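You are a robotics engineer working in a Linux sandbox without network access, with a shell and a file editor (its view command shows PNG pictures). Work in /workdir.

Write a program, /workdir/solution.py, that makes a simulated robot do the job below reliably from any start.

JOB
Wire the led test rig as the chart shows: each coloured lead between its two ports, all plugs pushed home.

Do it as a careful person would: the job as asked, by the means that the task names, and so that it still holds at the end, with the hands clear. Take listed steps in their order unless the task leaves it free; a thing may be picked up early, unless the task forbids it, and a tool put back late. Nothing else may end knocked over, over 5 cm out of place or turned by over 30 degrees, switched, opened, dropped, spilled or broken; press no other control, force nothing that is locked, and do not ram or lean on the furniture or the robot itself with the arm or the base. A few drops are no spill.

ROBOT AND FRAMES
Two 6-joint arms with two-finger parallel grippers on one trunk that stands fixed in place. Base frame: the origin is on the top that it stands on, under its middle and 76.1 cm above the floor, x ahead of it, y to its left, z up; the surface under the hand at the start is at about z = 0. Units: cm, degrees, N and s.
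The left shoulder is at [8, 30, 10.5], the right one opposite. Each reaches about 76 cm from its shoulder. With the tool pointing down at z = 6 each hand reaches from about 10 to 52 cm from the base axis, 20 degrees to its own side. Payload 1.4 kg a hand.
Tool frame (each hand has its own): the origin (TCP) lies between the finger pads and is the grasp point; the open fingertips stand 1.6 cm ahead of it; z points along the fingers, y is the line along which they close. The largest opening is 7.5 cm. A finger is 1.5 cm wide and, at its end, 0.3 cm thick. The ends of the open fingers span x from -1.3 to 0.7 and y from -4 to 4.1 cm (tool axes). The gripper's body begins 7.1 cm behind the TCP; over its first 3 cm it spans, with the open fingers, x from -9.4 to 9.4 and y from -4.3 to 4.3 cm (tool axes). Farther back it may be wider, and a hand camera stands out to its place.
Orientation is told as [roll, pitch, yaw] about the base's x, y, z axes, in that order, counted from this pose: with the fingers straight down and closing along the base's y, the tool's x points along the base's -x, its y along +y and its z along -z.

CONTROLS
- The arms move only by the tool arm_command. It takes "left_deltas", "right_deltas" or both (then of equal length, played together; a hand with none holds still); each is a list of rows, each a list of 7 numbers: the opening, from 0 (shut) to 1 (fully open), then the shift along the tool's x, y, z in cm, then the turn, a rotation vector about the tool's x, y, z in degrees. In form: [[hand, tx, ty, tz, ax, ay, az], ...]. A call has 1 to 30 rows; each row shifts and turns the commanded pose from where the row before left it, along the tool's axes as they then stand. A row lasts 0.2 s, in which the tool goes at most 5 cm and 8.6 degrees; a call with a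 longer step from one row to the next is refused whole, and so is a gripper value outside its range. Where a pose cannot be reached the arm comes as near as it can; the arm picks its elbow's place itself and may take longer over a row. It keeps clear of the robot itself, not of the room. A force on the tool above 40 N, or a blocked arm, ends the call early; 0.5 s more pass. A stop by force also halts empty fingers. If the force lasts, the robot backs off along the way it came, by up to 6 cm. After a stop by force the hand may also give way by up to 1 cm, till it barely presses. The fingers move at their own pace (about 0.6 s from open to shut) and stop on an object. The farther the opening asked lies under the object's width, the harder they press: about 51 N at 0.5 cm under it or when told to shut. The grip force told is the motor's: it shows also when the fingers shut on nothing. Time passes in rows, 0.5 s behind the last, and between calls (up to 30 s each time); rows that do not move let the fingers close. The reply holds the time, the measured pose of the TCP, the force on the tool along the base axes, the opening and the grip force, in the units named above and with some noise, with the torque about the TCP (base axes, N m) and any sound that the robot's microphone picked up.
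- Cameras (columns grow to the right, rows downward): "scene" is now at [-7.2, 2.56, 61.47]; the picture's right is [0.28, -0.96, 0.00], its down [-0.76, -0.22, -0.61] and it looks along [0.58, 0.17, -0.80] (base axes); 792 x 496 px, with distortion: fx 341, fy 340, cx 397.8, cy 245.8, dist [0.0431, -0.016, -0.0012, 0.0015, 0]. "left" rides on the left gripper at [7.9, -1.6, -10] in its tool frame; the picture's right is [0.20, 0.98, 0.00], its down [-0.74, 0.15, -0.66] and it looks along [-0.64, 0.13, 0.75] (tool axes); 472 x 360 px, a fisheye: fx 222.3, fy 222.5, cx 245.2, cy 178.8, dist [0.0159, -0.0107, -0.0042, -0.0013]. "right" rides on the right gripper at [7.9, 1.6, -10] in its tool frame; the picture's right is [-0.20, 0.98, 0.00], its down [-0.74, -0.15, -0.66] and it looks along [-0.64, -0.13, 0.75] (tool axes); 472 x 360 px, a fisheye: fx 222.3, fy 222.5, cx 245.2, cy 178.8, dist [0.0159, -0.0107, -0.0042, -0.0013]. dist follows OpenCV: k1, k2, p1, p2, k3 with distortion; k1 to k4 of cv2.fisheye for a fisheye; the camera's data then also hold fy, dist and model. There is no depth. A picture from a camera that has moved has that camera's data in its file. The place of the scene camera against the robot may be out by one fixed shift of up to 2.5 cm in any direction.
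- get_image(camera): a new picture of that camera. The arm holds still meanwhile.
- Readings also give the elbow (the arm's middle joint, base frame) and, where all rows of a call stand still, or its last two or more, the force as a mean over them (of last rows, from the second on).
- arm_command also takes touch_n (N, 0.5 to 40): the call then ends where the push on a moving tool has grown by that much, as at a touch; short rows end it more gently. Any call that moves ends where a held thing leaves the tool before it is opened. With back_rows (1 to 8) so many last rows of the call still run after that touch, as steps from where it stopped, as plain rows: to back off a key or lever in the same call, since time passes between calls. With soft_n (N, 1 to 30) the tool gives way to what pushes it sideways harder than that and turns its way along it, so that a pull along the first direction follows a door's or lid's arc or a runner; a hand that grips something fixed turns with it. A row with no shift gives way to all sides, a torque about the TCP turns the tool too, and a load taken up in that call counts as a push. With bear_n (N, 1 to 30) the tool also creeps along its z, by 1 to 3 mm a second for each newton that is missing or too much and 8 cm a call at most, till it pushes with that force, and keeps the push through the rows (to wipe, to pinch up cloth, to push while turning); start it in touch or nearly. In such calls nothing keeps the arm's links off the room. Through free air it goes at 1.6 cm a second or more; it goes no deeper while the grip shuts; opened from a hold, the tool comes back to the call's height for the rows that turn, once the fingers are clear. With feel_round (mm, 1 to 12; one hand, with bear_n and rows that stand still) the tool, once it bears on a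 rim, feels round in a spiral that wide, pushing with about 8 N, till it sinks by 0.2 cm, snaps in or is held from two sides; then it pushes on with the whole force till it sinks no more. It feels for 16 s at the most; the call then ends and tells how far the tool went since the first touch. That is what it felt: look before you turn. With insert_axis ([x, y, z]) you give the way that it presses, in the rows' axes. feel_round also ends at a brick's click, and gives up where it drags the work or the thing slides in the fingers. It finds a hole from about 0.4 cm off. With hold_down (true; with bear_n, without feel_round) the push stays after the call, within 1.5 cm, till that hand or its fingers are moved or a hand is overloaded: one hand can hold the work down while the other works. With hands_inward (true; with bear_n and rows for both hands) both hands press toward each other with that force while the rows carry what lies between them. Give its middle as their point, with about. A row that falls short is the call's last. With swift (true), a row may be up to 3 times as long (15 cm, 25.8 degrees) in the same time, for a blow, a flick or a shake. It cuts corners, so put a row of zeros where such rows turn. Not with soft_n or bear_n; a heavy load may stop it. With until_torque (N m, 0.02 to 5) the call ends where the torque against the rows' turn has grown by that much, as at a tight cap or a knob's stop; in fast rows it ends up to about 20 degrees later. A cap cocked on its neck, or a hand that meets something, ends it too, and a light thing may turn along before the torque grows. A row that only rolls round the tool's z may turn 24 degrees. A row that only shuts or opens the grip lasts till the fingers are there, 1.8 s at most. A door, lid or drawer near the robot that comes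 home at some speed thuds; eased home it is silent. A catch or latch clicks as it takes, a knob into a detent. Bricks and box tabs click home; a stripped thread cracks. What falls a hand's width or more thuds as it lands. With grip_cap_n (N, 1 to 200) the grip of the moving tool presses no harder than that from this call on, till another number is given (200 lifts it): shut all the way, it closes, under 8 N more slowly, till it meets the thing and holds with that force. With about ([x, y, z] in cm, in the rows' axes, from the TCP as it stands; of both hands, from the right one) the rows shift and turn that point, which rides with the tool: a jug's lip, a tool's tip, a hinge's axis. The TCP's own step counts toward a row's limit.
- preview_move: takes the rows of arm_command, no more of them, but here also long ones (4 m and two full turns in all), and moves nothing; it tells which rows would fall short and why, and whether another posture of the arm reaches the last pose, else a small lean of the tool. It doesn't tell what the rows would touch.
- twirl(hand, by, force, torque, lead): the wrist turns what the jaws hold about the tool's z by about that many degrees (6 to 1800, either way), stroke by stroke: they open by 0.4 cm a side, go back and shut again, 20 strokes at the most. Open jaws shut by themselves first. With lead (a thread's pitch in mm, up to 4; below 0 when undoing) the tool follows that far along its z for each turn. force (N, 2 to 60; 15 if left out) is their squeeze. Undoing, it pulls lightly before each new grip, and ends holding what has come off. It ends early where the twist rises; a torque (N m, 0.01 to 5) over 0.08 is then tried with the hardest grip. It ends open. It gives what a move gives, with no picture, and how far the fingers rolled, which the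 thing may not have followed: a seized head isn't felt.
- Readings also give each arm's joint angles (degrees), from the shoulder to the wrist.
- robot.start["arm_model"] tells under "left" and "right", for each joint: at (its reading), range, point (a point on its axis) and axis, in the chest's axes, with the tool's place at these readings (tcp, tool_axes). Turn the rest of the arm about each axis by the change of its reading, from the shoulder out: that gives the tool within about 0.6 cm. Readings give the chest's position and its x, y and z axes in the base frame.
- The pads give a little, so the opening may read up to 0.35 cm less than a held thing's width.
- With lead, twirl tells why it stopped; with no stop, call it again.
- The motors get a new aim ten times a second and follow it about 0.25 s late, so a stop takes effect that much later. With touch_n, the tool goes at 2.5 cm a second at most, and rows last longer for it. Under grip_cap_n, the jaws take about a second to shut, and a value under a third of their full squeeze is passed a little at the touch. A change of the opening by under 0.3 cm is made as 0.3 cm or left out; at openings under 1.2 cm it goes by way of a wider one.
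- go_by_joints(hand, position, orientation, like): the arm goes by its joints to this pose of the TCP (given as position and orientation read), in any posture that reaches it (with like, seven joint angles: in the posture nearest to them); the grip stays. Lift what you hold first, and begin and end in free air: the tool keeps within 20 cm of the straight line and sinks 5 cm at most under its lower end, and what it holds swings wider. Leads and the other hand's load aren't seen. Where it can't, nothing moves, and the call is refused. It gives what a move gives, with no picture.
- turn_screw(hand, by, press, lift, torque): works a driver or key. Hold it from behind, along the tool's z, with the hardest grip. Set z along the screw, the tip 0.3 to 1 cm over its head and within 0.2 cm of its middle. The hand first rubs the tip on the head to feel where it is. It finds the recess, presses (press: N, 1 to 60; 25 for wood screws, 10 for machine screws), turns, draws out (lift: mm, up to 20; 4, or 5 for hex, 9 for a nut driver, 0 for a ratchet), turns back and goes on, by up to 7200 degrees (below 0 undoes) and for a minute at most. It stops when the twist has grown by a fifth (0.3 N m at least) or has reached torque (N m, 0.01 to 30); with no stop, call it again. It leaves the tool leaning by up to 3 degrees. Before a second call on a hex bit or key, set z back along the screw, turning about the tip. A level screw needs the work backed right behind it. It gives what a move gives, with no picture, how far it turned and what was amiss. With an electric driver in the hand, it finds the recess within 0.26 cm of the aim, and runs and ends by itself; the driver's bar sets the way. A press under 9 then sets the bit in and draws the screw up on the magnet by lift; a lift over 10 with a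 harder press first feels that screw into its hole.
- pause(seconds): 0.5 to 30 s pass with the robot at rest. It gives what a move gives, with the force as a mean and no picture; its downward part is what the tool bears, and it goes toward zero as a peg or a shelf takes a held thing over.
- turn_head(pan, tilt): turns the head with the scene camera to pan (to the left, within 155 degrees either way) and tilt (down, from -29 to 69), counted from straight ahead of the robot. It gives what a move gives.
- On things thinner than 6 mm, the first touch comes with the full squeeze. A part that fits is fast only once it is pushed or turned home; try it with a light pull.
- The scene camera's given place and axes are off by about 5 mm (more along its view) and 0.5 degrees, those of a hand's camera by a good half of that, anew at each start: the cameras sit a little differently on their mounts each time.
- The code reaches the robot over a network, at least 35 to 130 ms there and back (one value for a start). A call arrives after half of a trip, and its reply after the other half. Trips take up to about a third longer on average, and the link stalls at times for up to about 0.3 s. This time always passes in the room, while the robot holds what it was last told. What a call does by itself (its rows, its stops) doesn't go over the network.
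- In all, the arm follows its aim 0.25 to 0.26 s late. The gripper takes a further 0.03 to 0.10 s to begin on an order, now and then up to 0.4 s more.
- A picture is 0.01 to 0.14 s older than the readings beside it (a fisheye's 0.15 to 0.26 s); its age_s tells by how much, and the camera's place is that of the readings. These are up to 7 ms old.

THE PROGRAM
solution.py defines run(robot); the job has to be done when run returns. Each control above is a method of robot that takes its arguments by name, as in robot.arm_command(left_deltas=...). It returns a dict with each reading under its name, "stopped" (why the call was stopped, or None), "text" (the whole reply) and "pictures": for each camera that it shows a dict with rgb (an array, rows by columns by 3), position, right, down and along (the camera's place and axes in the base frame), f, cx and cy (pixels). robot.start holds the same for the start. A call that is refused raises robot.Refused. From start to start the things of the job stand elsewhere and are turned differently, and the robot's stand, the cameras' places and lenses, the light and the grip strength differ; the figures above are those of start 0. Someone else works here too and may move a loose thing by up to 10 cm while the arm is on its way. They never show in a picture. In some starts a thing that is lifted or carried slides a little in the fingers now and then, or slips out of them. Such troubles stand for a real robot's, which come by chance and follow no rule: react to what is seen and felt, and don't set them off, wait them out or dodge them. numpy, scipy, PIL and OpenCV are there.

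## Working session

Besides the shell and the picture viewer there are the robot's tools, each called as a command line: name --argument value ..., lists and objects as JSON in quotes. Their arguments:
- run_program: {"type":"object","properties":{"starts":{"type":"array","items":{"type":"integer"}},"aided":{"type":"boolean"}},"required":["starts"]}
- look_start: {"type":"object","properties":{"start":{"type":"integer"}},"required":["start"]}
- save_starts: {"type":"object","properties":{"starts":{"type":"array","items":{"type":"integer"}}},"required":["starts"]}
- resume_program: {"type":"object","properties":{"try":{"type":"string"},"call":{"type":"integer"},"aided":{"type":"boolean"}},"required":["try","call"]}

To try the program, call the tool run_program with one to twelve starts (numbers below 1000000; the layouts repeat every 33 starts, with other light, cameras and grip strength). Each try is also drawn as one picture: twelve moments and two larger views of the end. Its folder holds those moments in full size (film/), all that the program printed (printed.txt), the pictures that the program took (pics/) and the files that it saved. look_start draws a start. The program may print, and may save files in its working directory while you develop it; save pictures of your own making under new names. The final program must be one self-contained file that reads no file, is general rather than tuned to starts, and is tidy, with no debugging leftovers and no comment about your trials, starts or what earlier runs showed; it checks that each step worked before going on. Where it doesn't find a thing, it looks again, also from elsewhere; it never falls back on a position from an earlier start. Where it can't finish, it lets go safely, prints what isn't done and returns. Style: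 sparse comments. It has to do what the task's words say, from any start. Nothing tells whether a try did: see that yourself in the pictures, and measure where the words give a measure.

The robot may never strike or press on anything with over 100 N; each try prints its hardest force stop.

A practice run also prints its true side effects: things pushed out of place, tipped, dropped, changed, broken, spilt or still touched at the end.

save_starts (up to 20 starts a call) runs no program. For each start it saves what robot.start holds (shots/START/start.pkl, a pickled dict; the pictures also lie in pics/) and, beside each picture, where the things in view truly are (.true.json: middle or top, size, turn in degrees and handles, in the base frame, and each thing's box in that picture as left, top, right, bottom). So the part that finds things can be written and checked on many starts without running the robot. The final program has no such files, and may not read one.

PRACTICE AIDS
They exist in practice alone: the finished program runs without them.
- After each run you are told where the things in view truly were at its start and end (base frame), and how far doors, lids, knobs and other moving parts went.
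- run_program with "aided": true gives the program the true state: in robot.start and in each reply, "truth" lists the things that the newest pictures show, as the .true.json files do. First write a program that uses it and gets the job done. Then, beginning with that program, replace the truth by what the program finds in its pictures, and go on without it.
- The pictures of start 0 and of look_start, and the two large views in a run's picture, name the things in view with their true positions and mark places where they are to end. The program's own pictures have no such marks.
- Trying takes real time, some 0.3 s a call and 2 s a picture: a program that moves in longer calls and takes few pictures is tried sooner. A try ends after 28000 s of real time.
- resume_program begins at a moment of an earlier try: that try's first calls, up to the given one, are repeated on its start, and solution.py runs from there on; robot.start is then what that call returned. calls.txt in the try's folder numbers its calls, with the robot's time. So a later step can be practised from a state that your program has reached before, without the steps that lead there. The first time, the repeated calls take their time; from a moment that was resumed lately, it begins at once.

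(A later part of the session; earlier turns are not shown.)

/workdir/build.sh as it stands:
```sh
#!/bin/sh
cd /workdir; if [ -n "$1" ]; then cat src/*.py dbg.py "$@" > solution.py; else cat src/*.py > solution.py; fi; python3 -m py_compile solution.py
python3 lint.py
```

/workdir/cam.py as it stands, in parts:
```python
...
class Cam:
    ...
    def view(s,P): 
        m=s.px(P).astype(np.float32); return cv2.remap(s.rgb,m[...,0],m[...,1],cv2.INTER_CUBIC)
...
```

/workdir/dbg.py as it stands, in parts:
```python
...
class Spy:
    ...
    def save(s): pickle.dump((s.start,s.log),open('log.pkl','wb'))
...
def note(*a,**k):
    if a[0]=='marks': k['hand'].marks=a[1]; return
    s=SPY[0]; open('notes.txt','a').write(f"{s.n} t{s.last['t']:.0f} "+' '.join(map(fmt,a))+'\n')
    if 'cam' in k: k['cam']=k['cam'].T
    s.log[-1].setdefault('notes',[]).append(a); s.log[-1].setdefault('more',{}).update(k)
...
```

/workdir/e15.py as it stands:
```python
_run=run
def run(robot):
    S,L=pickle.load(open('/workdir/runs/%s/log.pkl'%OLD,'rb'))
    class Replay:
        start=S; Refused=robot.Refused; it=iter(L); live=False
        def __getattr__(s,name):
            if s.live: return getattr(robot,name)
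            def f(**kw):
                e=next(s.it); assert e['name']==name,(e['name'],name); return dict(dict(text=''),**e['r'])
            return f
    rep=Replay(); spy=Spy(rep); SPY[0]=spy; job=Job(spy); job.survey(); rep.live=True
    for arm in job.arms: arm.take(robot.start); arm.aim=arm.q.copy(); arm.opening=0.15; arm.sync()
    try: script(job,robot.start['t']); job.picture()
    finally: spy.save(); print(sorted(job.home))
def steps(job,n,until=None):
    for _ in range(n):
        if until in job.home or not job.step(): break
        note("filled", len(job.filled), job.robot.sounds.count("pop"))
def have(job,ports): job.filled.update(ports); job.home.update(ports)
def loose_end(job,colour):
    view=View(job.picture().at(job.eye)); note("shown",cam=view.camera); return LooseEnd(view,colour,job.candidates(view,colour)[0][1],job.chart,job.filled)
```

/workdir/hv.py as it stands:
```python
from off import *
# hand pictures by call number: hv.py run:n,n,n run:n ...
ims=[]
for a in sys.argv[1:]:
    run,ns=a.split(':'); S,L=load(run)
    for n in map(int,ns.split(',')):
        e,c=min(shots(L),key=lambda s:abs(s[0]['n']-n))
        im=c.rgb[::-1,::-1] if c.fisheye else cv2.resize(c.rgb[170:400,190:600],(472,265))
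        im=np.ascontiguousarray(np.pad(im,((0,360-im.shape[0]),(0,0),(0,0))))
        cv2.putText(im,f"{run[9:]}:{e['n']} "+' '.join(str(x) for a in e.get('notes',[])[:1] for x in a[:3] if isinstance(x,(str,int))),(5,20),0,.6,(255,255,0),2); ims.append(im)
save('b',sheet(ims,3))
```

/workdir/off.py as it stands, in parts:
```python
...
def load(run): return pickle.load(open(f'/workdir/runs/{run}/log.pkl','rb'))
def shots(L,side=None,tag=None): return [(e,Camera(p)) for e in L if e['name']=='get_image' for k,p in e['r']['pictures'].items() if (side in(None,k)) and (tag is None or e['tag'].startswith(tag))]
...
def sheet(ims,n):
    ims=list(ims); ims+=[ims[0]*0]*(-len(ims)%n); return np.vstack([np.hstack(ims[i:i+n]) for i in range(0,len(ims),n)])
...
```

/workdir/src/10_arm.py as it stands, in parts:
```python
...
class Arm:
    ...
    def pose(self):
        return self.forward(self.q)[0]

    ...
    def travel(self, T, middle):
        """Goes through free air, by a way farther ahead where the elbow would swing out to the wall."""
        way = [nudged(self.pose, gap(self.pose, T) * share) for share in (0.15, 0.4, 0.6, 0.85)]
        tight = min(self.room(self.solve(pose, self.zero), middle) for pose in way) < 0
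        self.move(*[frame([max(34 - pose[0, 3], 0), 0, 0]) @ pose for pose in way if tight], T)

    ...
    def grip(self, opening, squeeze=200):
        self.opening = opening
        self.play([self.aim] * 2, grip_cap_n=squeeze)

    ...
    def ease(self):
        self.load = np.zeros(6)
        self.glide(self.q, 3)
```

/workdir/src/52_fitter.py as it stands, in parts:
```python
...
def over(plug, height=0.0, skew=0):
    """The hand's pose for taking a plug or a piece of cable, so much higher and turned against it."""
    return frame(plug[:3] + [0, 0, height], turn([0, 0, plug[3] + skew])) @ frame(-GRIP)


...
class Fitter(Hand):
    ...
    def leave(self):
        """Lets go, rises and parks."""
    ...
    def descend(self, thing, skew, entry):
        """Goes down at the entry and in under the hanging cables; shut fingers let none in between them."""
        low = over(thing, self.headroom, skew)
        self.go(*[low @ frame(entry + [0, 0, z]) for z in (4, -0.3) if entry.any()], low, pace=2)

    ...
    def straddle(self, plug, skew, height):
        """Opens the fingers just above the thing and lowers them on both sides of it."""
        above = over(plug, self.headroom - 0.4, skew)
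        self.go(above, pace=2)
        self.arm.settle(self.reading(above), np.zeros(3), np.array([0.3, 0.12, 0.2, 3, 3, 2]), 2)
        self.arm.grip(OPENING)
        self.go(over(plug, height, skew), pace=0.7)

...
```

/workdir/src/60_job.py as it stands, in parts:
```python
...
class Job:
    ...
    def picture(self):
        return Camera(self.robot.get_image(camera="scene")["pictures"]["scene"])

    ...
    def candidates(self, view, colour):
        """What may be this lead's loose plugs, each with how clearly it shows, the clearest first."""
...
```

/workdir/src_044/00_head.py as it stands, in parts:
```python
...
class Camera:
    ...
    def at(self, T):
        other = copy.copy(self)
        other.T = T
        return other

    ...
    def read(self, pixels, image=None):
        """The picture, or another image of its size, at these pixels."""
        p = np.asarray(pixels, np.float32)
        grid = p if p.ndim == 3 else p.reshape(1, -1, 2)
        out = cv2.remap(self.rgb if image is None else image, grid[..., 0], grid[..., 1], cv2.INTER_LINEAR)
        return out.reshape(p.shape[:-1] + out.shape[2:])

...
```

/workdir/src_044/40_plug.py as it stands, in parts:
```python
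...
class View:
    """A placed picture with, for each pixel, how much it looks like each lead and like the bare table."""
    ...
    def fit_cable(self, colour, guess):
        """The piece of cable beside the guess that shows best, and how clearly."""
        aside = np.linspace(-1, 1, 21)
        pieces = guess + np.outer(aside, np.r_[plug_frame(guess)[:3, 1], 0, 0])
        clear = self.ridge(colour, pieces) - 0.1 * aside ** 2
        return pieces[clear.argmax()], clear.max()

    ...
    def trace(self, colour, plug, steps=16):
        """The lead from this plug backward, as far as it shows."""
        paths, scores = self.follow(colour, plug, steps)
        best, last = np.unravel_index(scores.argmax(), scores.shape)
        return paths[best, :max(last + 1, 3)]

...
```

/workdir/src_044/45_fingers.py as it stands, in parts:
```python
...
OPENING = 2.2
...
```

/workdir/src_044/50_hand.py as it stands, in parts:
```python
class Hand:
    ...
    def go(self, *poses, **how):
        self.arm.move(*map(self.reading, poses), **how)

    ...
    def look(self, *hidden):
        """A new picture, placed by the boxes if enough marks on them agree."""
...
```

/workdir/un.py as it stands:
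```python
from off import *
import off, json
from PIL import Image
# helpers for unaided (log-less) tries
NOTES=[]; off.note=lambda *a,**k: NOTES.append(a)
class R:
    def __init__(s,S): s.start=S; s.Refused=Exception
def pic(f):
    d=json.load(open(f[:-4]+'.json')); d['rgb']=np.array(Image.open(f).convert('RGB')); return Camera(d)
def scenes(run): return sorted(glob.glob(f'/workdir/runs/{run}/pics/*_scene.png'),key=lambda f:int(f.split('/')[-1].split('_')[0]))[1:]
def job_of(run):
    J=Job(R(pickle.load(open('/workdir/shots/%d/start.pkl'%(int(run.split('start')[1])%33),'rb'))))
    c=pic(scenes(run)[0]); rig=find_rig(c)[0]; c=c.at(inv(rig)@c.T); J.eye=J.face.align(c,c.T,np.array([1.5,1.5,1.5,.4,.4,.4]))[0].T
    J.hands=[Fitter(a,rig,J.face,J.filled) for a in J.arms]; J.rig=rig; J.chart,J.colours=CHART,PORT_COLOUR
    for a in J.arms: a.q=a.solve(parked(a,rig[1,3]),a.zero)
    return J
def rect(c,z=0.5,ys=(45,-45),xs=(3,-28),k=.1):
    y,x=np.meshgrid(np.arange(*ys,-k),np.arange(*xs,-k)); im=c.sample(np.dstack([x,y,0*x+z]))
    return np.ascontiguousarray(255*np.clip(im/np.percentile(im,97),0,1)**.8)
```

View /workdir/v/b.png

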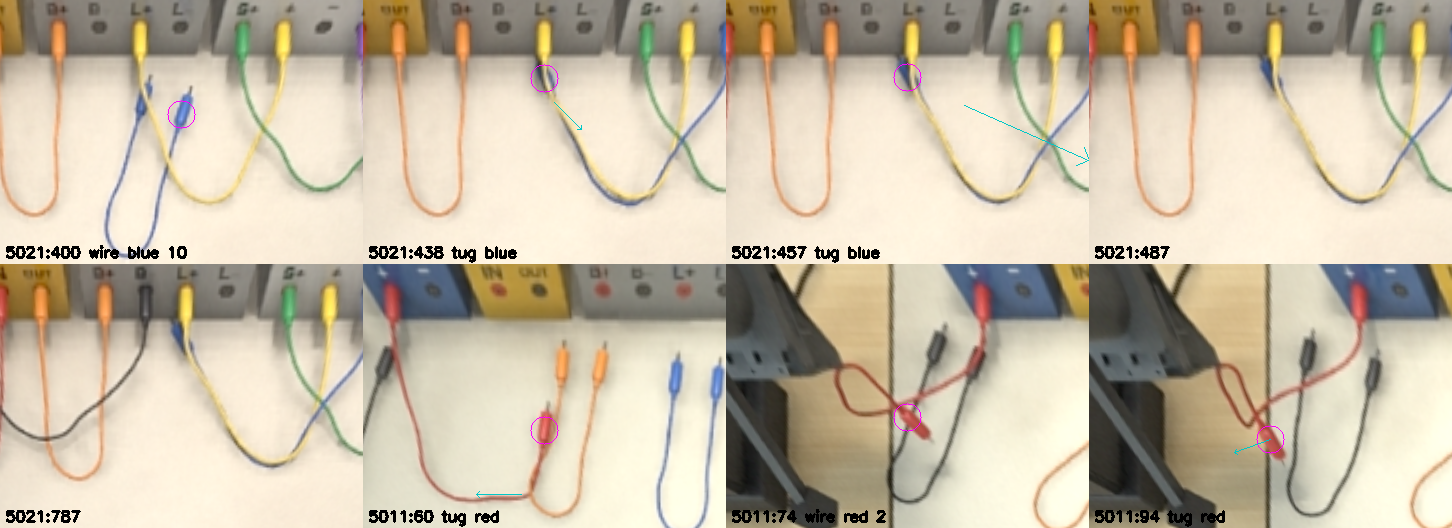

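```bash
cd /workdir && cat > t47.py <<'E'
from off import *
import json
def show(run,a,b):
    S,L=load(run)
    for e in L[a-1:b]:
        r=e['r']
        if e['name']!='arm_command': continue
        s='left' if 'left_deltas' in e['kw'] else 'right'; d=e['kw'][s+'_deltas']
        print(' ',run[:3],e['n'],s,len(d),round(d[0][0]*7.5,2),r[s+'_position'],r[s+'_grip_width'],r[s+'_grasp_force'],r[s+'_ft_force'],r.get('stopped'))
show('044_start5011',64,72); show('042_start6009',28,32); show('043_start6009',28,32); show('044_start5021',447,452)
print('all pinches: z, Fz after descent -> width/force')
for f in sorted(glob.glob('runs/04[04]*/log.pkl')):
    run=f.split('/')[1]
    if 'pinch' not in open(f'runs/{run}/notes.txt').read(): continue
    S,L=load(run); out=[]
    for i,e in enumerate(L):
        for a in e.get('notes',[]):
            if a[0]=='pinch':
                s='left' if 'left_deltas' in e['kw'] else 'right'; p=L[i-1]['r']; out.append('%d:%.0f>%.2f/%.0f'%(e['n'],p[s+'_ft_force'][2],e['r'][s+'_grip_width'],e['r'][s+'_grasp_force']))
    print(run,*out)
E
python3 t47.py; python3 hv.py 044_start5011:63,77,97 041_start6009:40,49 044_start5021:441,446,460,472
```

```text
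  044 64 left 3 0.15 [24.94, 18.85, 4.25] 0.11 0.0 [-0.8, -0.6, 1.5] None
  044 65 left 2 0.15 [25.07, 18.82, 3.93] 0.11 0.0 [-1.8, -1.1, 3.2] None
  044 66 left 2 2.2 [25.07, 18.82, 3.93] 2.18 0.1 [-1.6, -0.3, 1.6] None
  044 67 left 4 2.2 [24.79, 18.87, 1.89] 2.18 0.1 [-3.4, 0.4, 6.5] None
  044 68 left 2 0.15 [25.43, 18.58, 2.0] 0.22 0.0 [0.6, -0.7, 0.3] stopped in row 1 (left hand): the held thing left the tool; the commanded pose is now the measured one
  044 69 left 2 2.2 [25.43, 18.57, 2.0] 2.22 0.1 [-0.2, -0.6, 0.0] None
  044 70 left 8 2.2 [25.61, 18.58, 14.2] 2.22 0.0 [-1.1, -0.7, -3.8] None
  044 71 left 13 2.2 [27.05, 36.41, 17.82] 2.22 0.0 [-1.2, -2.3, -2.9] None
  044 72 left 2 0.15 [27.19, 36.68, 17.91] 0.15 0.1 [0.1, -0.3, -0.5] stopped in row 1 (left hand): the held thing left the tool; the commanded pose is now the measured one
  042 28 right 2 0.15 [29.54, -10.76, 3.93] 0.2 0.0 [-0.6, -0.1, 2.1] None
  042 29 right 2 2.2 [29.55, -10.77, 3.9] 2.2 0.1 [-1.7, 0.1, 2.5] None
  042 30 right 4 2.2 [29.32, -10.87, 2.15] 2.18 0.1 [-2.5, -3.7, 11.5] None
  042 31 right 2 0.15 [29.59, -10.81, 2.16] 0.29 8.0 [-1.9, -1.6, 8.7] None
  042 32 right 2 0.15 [29.11, -12.06, 3.23] 0.29 8.5 [1.9, 2.6, -0.3] None
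  043 28 right 2 0.15 [29.45, -10.81, 4.04] 0.2 0.0 [0.7, 0.2, 1.6] None
  043 29 right 2 2.2 [29.44, -10.71, 4.04] 2.2 0.1 [0.5, 0.0, 2.2] None
  043 30 right 5 2.2 [29.28, -10.84, 2.15] 2.18 0.1 [-2.3, -3.9, 9.8] None
  043 31 right 2 0.15 [29.68, -10.7, 2.17] 0.29 10.4 [-2.0, -1.1, 6.7] None
  043 32 right 2 0.15 [29.14, -11.99, 3.17] 0.29 10.1 [2.4, 2.8, 0.5] None
  044 447 right 6 0.15 [38.64, -7.78, 2.69] 0.1 0.2 [-2.8, -2.9, -0.2] None
  044 448 right 2 0.15 [39.1, -7.51, 2.55] 0.1 0.1 [1.1, 0.1, 2.1] None
  044 449 right 2 2.2 [39.25, -7.61, 2.55] 2.21 0.1 [0.0, 0.6, 2.7] None
  044 450 right 5 2.2 [39.43, -7.28, 1.38] 2.21 0.1 [-1.6, -3.3, 7.3] None
  044 451 right 2 0.15 [39.58, -7.11, 1.1] 0.21 0.0 [0.2, -1.3, 0.9] stopped in row 2 (right hand): the held thing left the tool; the commanded pose is now the measured one
  044 452 right 2 2.2 [39.87, -7.6, 1.12] 2.21 0.0 [0.0, -1.1, 0.5] None
all pinches: z, Fz after descent -> width/force
040_start5021 365:7>0.00/32 384:8>0.23/22 588:9>0.31/6 605:5>0.31/7
040_start6004 427:15>0.25/15 521:10>0.28/14
040_start6009 269:3>0.00/29 283:7>0.34/12 435:8>0.06/54 449:9>0.07/39 749:2>0.31/12 811:8>0.32/14 901:8>0.35/8 919:5>0.32/12 935:4>0.32/12 978:7>0.52/6
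040_start6016 174:16>0.12/54 337:18>0.27/13 387:14>0.23/24 404:5>0.51/6 539:18>0.23/30
040_start6019 334:4>0.28/12
040_start6020 493:14>0.22/30 546:8>0.48/12
044_start5005 472:14>0.29/8 498:11>0.46/30
044_start5006 384:4>0.11/59 574:12>0.31/10
044_start5011 68:6>0.22/0 138:6>0.22/0 724:7>0.30/13
044_start5013 70:1>0.20/0 86:6>0.31/4 433:12>0.00/48
044_start5019 328:5>0.35/21 344:13>0.14/21
044_start5021 451:7>0.21/0 564:9>0.16/54 612:9>0.13/54
044_start5048 389:10>0.30/11 618:10>0.46/28
044_start5063 473:11>0.31/6
044_start6009 237:8>0.41/18 625:15>0.00/43 708:7>0.49/25 726:9>1.15/56
044_start6019 301:4>0.28/12
044_start6020 411:7>0.22/0 554:10>0.31/9 608:5>0.46/26 699:9>0.29/10
```

View /workdir/v/b.png

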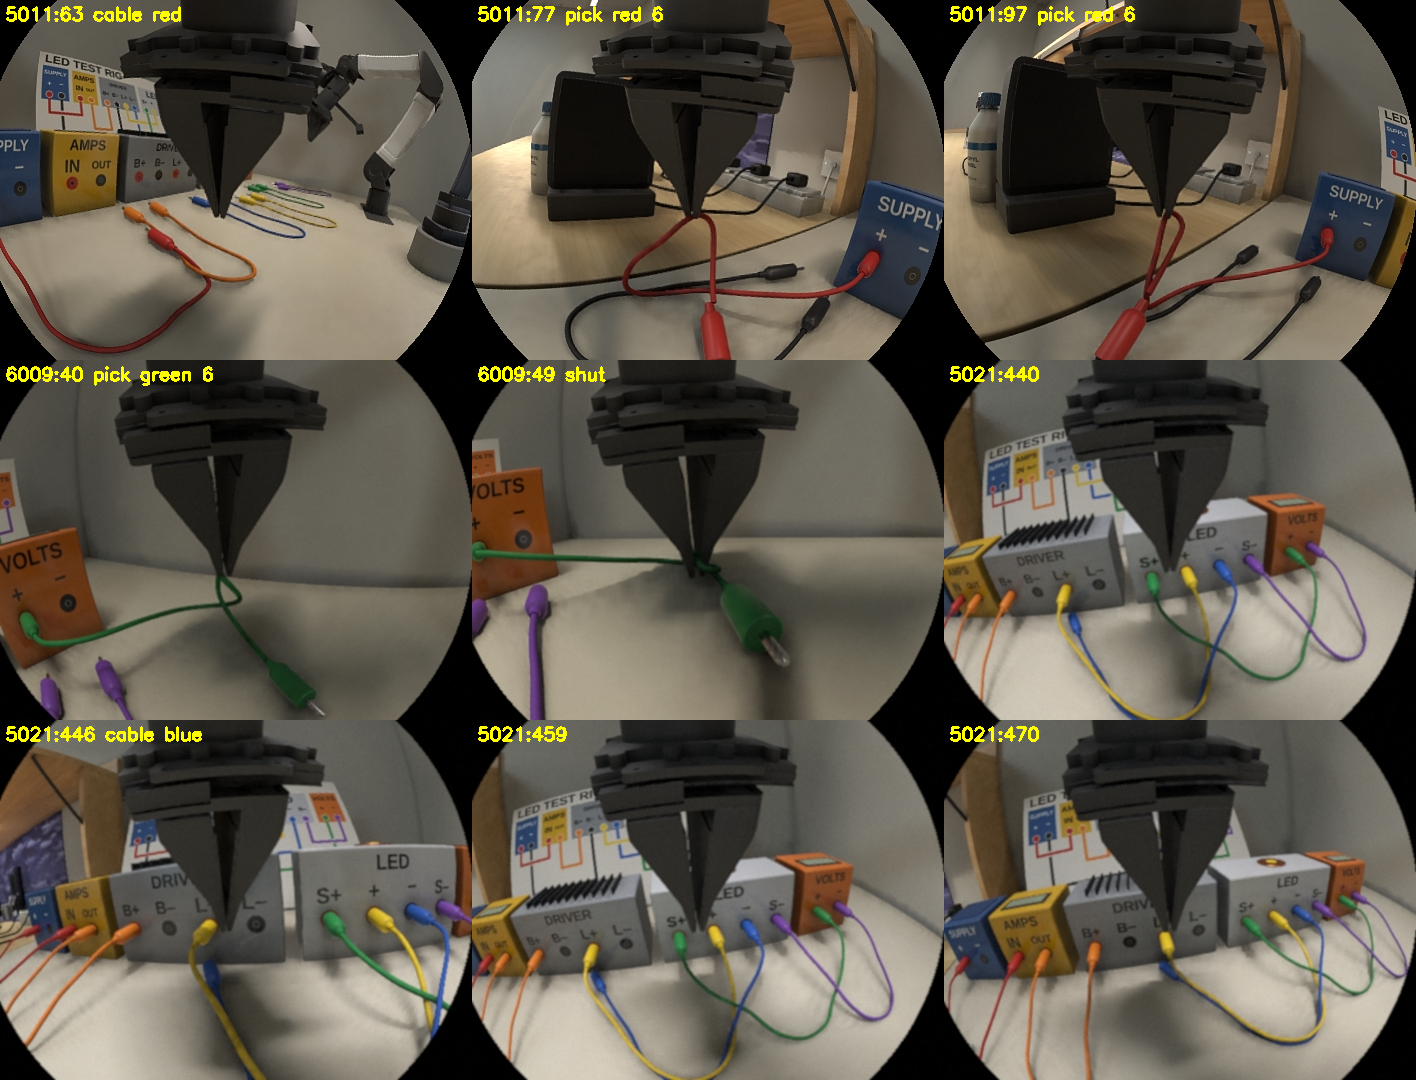

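```bash
cd /workdir; cat > t48.py <<'E'
from off import *
S,L=load('044_start5011')
for e in L:
    r=e['r']
    if r.get('stopped') or r.get('heard') and 'snap' not in str(r.get('heard')): print(e['n'],[k[:5] for k in e['kw']],str(r.get('stopped'))[:75],r.get('heard'),r.get('left_ft_force'),r.get('right_ft_force'))
for run in ('044_start5013','044_start6020','044_start5021','044_start5006','044_start6009'):
    S,L=load(run); print(run,[(e['n'],a[1],a[2],str(e['r'].get('stopped'))[30:50]) for e in L for a in e.get('notes',[]) if a[0]=='pinch'])
E
python3 t48.py | cut -c1-220; python3 s.py 044_start5011 | cut -c1-50 | tr '\n' '|'; python3 sv.py 044_start5011:112,130,144,384,422,480,520,715
```

```text
68 ['left_', 'grip_'] stopped in row 1 (left hand): the held thing left the tool; the commanded p None [0.6, -0.7, 0.3] [0.0, -0.6, 0.9]
72 ['left_', 'grip_'] stopped in row 1 (left hand): the held thing left the tool; the commanded p None [0.1, -0.3, -0.5] [-0.4, 0.6, 0.1]
489 ['left_', 'grip_'] stopped in row 1 (left hand): the force on the tool passed its limit at 40  None [-0.9, 1.0, 3.0] [-0.2, -0.3, -0.6]
566 ['right', 'grip_'] stopped in row 1 (right hand): the force on the tool passed its limit at 40 None [-0.1, -0.9, 0.0] [-1.8, -0.5, 4.8]
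044_start5013 [(70, 0.2, 0.2, ''), (86, 0.31, 4.3, ' the held thing left'), (433, 0.0, 48.3, ' the held thing left')]
044_start6020 [(411, 0.22, 0.0, ''), (554, 0.31, 8.7, ''), (608, 0.46, 26.5, ''), (699, 0.29, 9.8, '')]
044_start5021 [(451, 0.21, 0.0, ' the held thing left'), (564, 0.16, 53.7, ' the held thing left'), (612, 0.13, 54.2, ' the held thing left')]
044_start5006 [(384, 0.11, 58.9, ' the held thing left'), (574, 0.31, 10.0, '')]
044_start6009 [(237, 0.41, 17.8, ''), (625, 0.0, 43.3, ' the held thing left'), (708, 0.49, 24.7, ''), (726, 1.15, 56.2, '')]
== 044_start5011 clean 8 of 22 t t1118|  21 wire red (-14,22,12)>0^ s 12/0!|  60 tug red (-12,17,-10)>(-19,25) s8 k0 cr0.53|  74 wire red (-11,42,47)>2 cr0.4 c0.17 W0.41 g1.1|  94 tug red (-13,44,-151)>(-15,48) s0 k180 cr0.53|  112 tug red (-14,44,-150)>(-10,41) s0 k180 cr0.4|  130 tug red (-13,43,-152)>(-12,51) s2 k180 cr0.2|  144 wire yel (-12,-10,-8)>9^^^ S(-0.3,-0.7) S(-0|  223 press yel>9 W1.18 g0.77,-0.62 16/4?|  245 wire yel (-9,-4,36)>6^ s 12/0!|  285 wire gre (-8,-22,-3)>12^^^ S(-0.1,-0.9) s 12|  344 wire gre (-7,-18,29)>8 W1.15 g1.05,-0.73 s 1|  382 wire blu (-7,-2,-6)>7 e0,-1^ s 12/0!|  422 wire blu (-5,4,9)>10^^^ S(-0.3,-0.8) s 12/0!|  478 wire ora (-11,15,-42)>4 e-1.5,0 s 16/0!|  516 wire ora (-7,18,31)>3^ s 12/0!|  553 wire pur (-12,-30,24)>11 W0.0 g0.61,-1.15|  574 wire pur (-13,-28,30)>11 W1.15 g1.07,-0.76^ |  633 wire pur (-9,-33,-44)>13^^^ s 16/0!|  672 wire bla (-6,32,-14)>5 e-3,0^^^ s 12/0!|  715 tug bla (-11,36,81)>(-10,27) s4 k0 cr0.4 e0,|  732 wire bla (-6,29,32)>1 e0,-1 s 12/0!|  770 wire red (-13,25,-90)>2 W1.15 g1.04,-0.76 s |
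```

```bash
cd /workdir && cat > t49.py <<'E'
from un import *
S,L=load('044_start5011'); J=job_of('044_start5011'); ims=[]
for e,c in shots(L,'scene'):
    if 110<e['n']<720:
        im=rect(c.at(J.eye),ys=(66,14),xs=(5,-26),k=.21); cv2.putText(im,str(e['n']),(3,140),0,.5,(0,0,255),1); ims.append(im)
save('b',sheet(ims,6))
E
python3 t49.py
```

```text
(no output)
```

View /workdir/v/b.png

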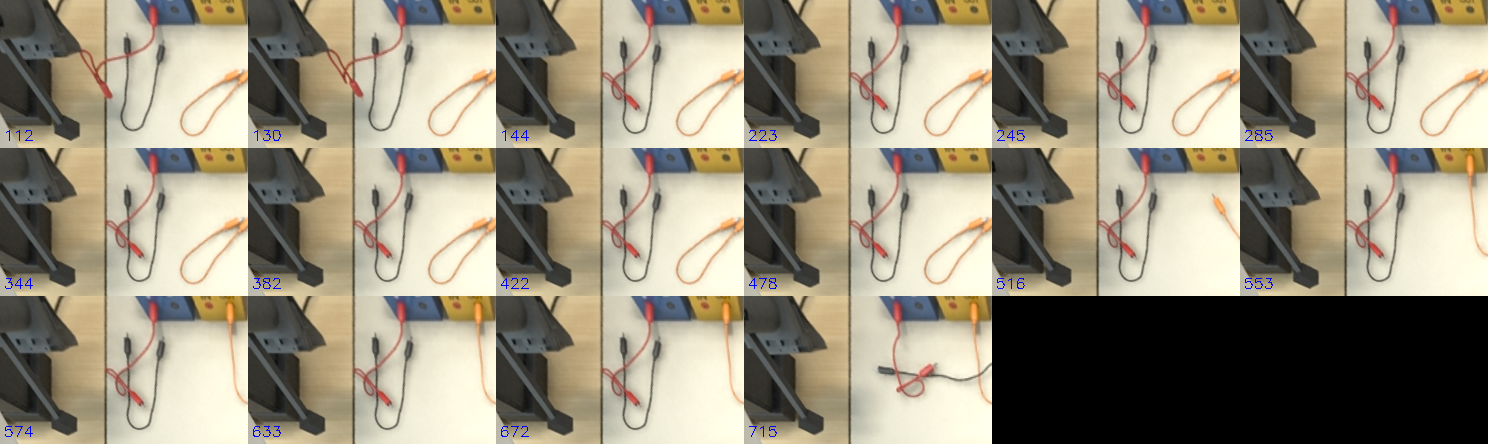

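```bash
cd /workdir && cat > x1.py <<'E'
OLD='040_start6009'
def script(job,t):
    have(job,{0,2,6,9,12}); view=View(job.picture().at(job.eye)); plug=max((p for c,p in job.candidates(view,'blue')),key=lambda p:p[1])
    piece=view.trace('blue',plug)[9]; hand=job.hands[1]; arm=hand.arm; out=[]
    for rep in range(2):
      for skew in (0,25,-45):
        for way in 'ABCD':
            v=View((hand.travel(over(piece,6,skew)),hand.look())[1]); piece,clear=v.fit_cable('blue',piece)
            hand.descend(piece,skew,np.zeros(3)); hand.straddle(piece,skew,-0.3); z0,f0=hand.pose[2,3],arm.force[2]
            if way!='A': arm.ease()
            z1,f1=hand.pose[2,3],arm.force[2]
            if way=='D': arm.grip(0.6,squeeze=10)
            arm.grip(0.15,squeeze={'A':200,'B':10,'C':5,'D':10}[way]); w,s,st=arm.width,arm.squeeze,arm.stopped
            hand.go(over(piece,1,skew),pace=1); w2,s2=arm.width,arm.squeeze
            hand.go(over(piece,0,skew),pace=1); arm.grip(OPENING); hand.go(over(piece,4,skew),pace=2); arm.grip(0.15)
            note('try',way,skew,clear,np.array([z0,f0,z1,f1]),w,s,st,'>',w2,s2,'>',arm.squeeze)
    hand.leave()
E
./build.sh x1.py e15.py
```

```text
unused: ['_run', 'loose_end', 'time', 'true_near']
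```

resume_program --try "040_start6009" --call 328 --aided true

```text
start 6009: the program ran to its end; ended at 916 s after 335 calls; force stops 0; side effects: none; picture: runs/045_start6009/film.png
truly, at the start (base frame, cm): black test lead middle [26.3, 31.5, 0.3]; black test plug middle [35.9, 36.0, 0.6], turned -77.0 degrees; black test plug middle [36.9, 31.5, 0.6], turned -77.0 degrees; red test lead middle [25.8, 20.6, 0.4]; red test plug middle [34.9, 24.8, 0.6], turned -78.0 degrees; red test plug middle [36.3, 22.7, 0.7], turned -71.0 degrees; orange test lead middle [25.5, 17.5, 0.4]; orange test plug middle [36.9, 15.5, 0.6], turned -109.0 degrees; orange test plug middle [32.8, 11.4, 0.6], turned -108.0 degrees; blue test lead middle [25.0, 3.4, 0.3]; blue test plug middle [35.1, 6.5, 0.6], turned -85.0 degrees; blue test plug middle [35.5, 1.9, 0.6], turned -85.0 degrees; yellow test lead middle [23.9, -8.5, 0.4]; yellow test plug middle [33.5, -3.9, 0.6], turned -77.0 degrees; yellow test plug middle [34.5, -8.4, 0.6], turned -77.0 degrees; green test lead middle [20.6, -12.0, 0.3]
truly, at the end (base frame, cm): black test lead middle [26.3, 31.5, 0.3]; black test plug middle [35.9, 36.0, 0.6], turned -77.0 degrees; black test plug middle [36.9, 31.5, 0.6], turned -77.0 degrees; red test lead middle [33.5, 30.3, 2.2]; red test plug middle [43.4, 35.6, 4.0], turned -90.0 degrees; red test plug middle [43.4, 24.6, 4.0], turned -90.0 degrees; orange test lead middle [29.7, 23.7, 0.5]; orange test plug middle [36.7, 16.1, 0.7], turned -154.0 degrees; orange test plug middle [32.1, 12.9, 0.7], turned -157.0 degrees; blue test lead middle [25.0, 7.4, 0.3]; blue test plug middle [33.9, 2.9, 0.7], turned -127.0 degrees; blue test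 plug middle [33.4, 0.7, 0.7], turned -122.0 degrees; yellow test lead middle [34.1, -2.7, 1.9]; yellow test plug middle [43.4, 5.4, 4.0], turned -89.0 degrees; yellow test plug middle [43.4, -9.4, 4.0], turned -91.0 degrees; green test lead middle [32.7, -15.7, 1.3]
[0, 2, 6, 9, 12]
```

```bash
cd /workdir; R=$(ls -d runs/04*_start6009 | tail -1); echo $R; grep try $R/notes.txt | cut -d' ' -f4- | sort -s -k1,1
```

```text
runs/045_start6009
A 0 1.02 [1.71 6.2  1.71 6.2 ] 0.2 0.1 True > 0.2 0. > 0.1
A 25 0.92 [1.66 9.2  1.66 9.2 ] 0.29 11.6 False > 0.29 12.1 > 0.
A -45 0.85 [1.77 4.3  1.77 4.3 ] 0.28 9.4 False > 0.27 9. > 0.1
A 0 0.7 [1.67 6.7  1.67 6.7 ] 0.29 9.4 False > 0.28 9.3 > 0.
A 25 0.91 [1.6 6.5 1.6 6.5] 0. 44.4 True > 0.29 5.5 > 0.1
A -45 0.8 [2.01 9.1  2.01 9.1 ] 0.08 0.5 False > 0.08 0. > 0.1
B 0 0.03 [1.66 9.1  1.71 2.4 ] 0.29 5.6 True > 0. 44.3 > 0.
B 25 0.89 [1.63 8.4  1.71 1.6 ] 0.31 6.9 False > 0.31 6.8 > 0.
B -45 0.65 [1.74 6.8  1.83 1.7 ] 0.29 7.4 False > 0.29 7.9 > 0.1
B 0 0.96 [1.66 5.7  1.71 2.1 ] 0.29 5.9 True > 0.29 5.4 > 0.1
B 25 1. [1.64 8.   1.7  1.1 ] 0.29 5.4 True > 0. 45.6 > 0.1
B -45 0.72 [1.76 5.3  1.89 1.1 ] 0.29 8.6 False > 0.29 8.4 > 0.1
C 0 1.01 [1.66 9.   1.75 2.9 ] 0.29 6.8 False > 0.29 6.7 > 0.
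C 25 1.02 [1.65 8.5  1.7  0.5 ] 0.29 7.9 False > 0.29 8.6 > 0.2
C -45 0.63 [1.73 5.   1.84 1.9 ] 0.29 7.9 True > 0.29 8.3 > 0.
C 0 1.06 [1.67 7.1  1.75 1.3 ] 0.29 5.4 False > 0.29 5.7 > 0.
C 25 0.97 [ 1.65 10.5   1.71  1.6 ] 0.29 9. False > 0.29 8.5 > 0.2
C -45 0.58 [1.73 4.3  1.83 0.2 ] 0.31 5.9 True > 0.31 6.5 > 0.1
D 0 1. [1.64 7.2  1.7  1.5 ] 0.22 27.2 False > 0.22 26.7 > 0.
D 25 0.84 [1.64 6.4  1.7  0.9 ] 0.2 33.9 False > 0.2 33.6 > 0.
D -45 0.59 [1.72 6.6  1.84 1.9 ] 0.18 24.5 False > 0.18 24.4 > 0.1
D 0 0.94 [1.67 7.8  1.74 2.2 ] 0.29 5.7 True > 0.29 5.6 > 0.
D 25 0.97 [1.62 8.4  1.69 0.8 ] 0.27 11.1 True > 0.27 11.4 > 0.
D -45 0.5 [1.77 6.6  1.88 1.1 ] 0.2 26.9 False > 0.2 27.4 > 0.
```

```bash
cd /workdir && ls src && wc -l src/* && cat final.sh build.sh
```

```text
00_head.py
10_arm.py
20_rig.py
30_face.py
40_plug.py
42_chart.py
45_fingers.py
50_hand.py
52_fitter.py
55_plan.py
60_job.py
  123 src/00_head.py
  213 src/10_arm.py
   24 src/20_rig.py
  102 src/30_face.py
  183 src/40_plug.py
   31 src/42_chart.py
   37 src/45_fingers.py
   86 src/50_hand.py
  269 src/52_fitter.py
  145 src/55_plan.py
  346 src/60_job.py
 1559 total
#!/bin/sh
cd /workdir; cat src/*.py | grep -v -E '^\s*(note|self\.say)\(' > solution.py; python3 -m py_compile solution.py; python3 lint.py
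#!/bin/sh
cd /workdir; if [ -n "$1" ]; then cat src/*.py dbg.py "$@" > solution.py; else cat src/*.py > solution.py; fi; python3 -m py_compile solution.py
python3 lint.py
```

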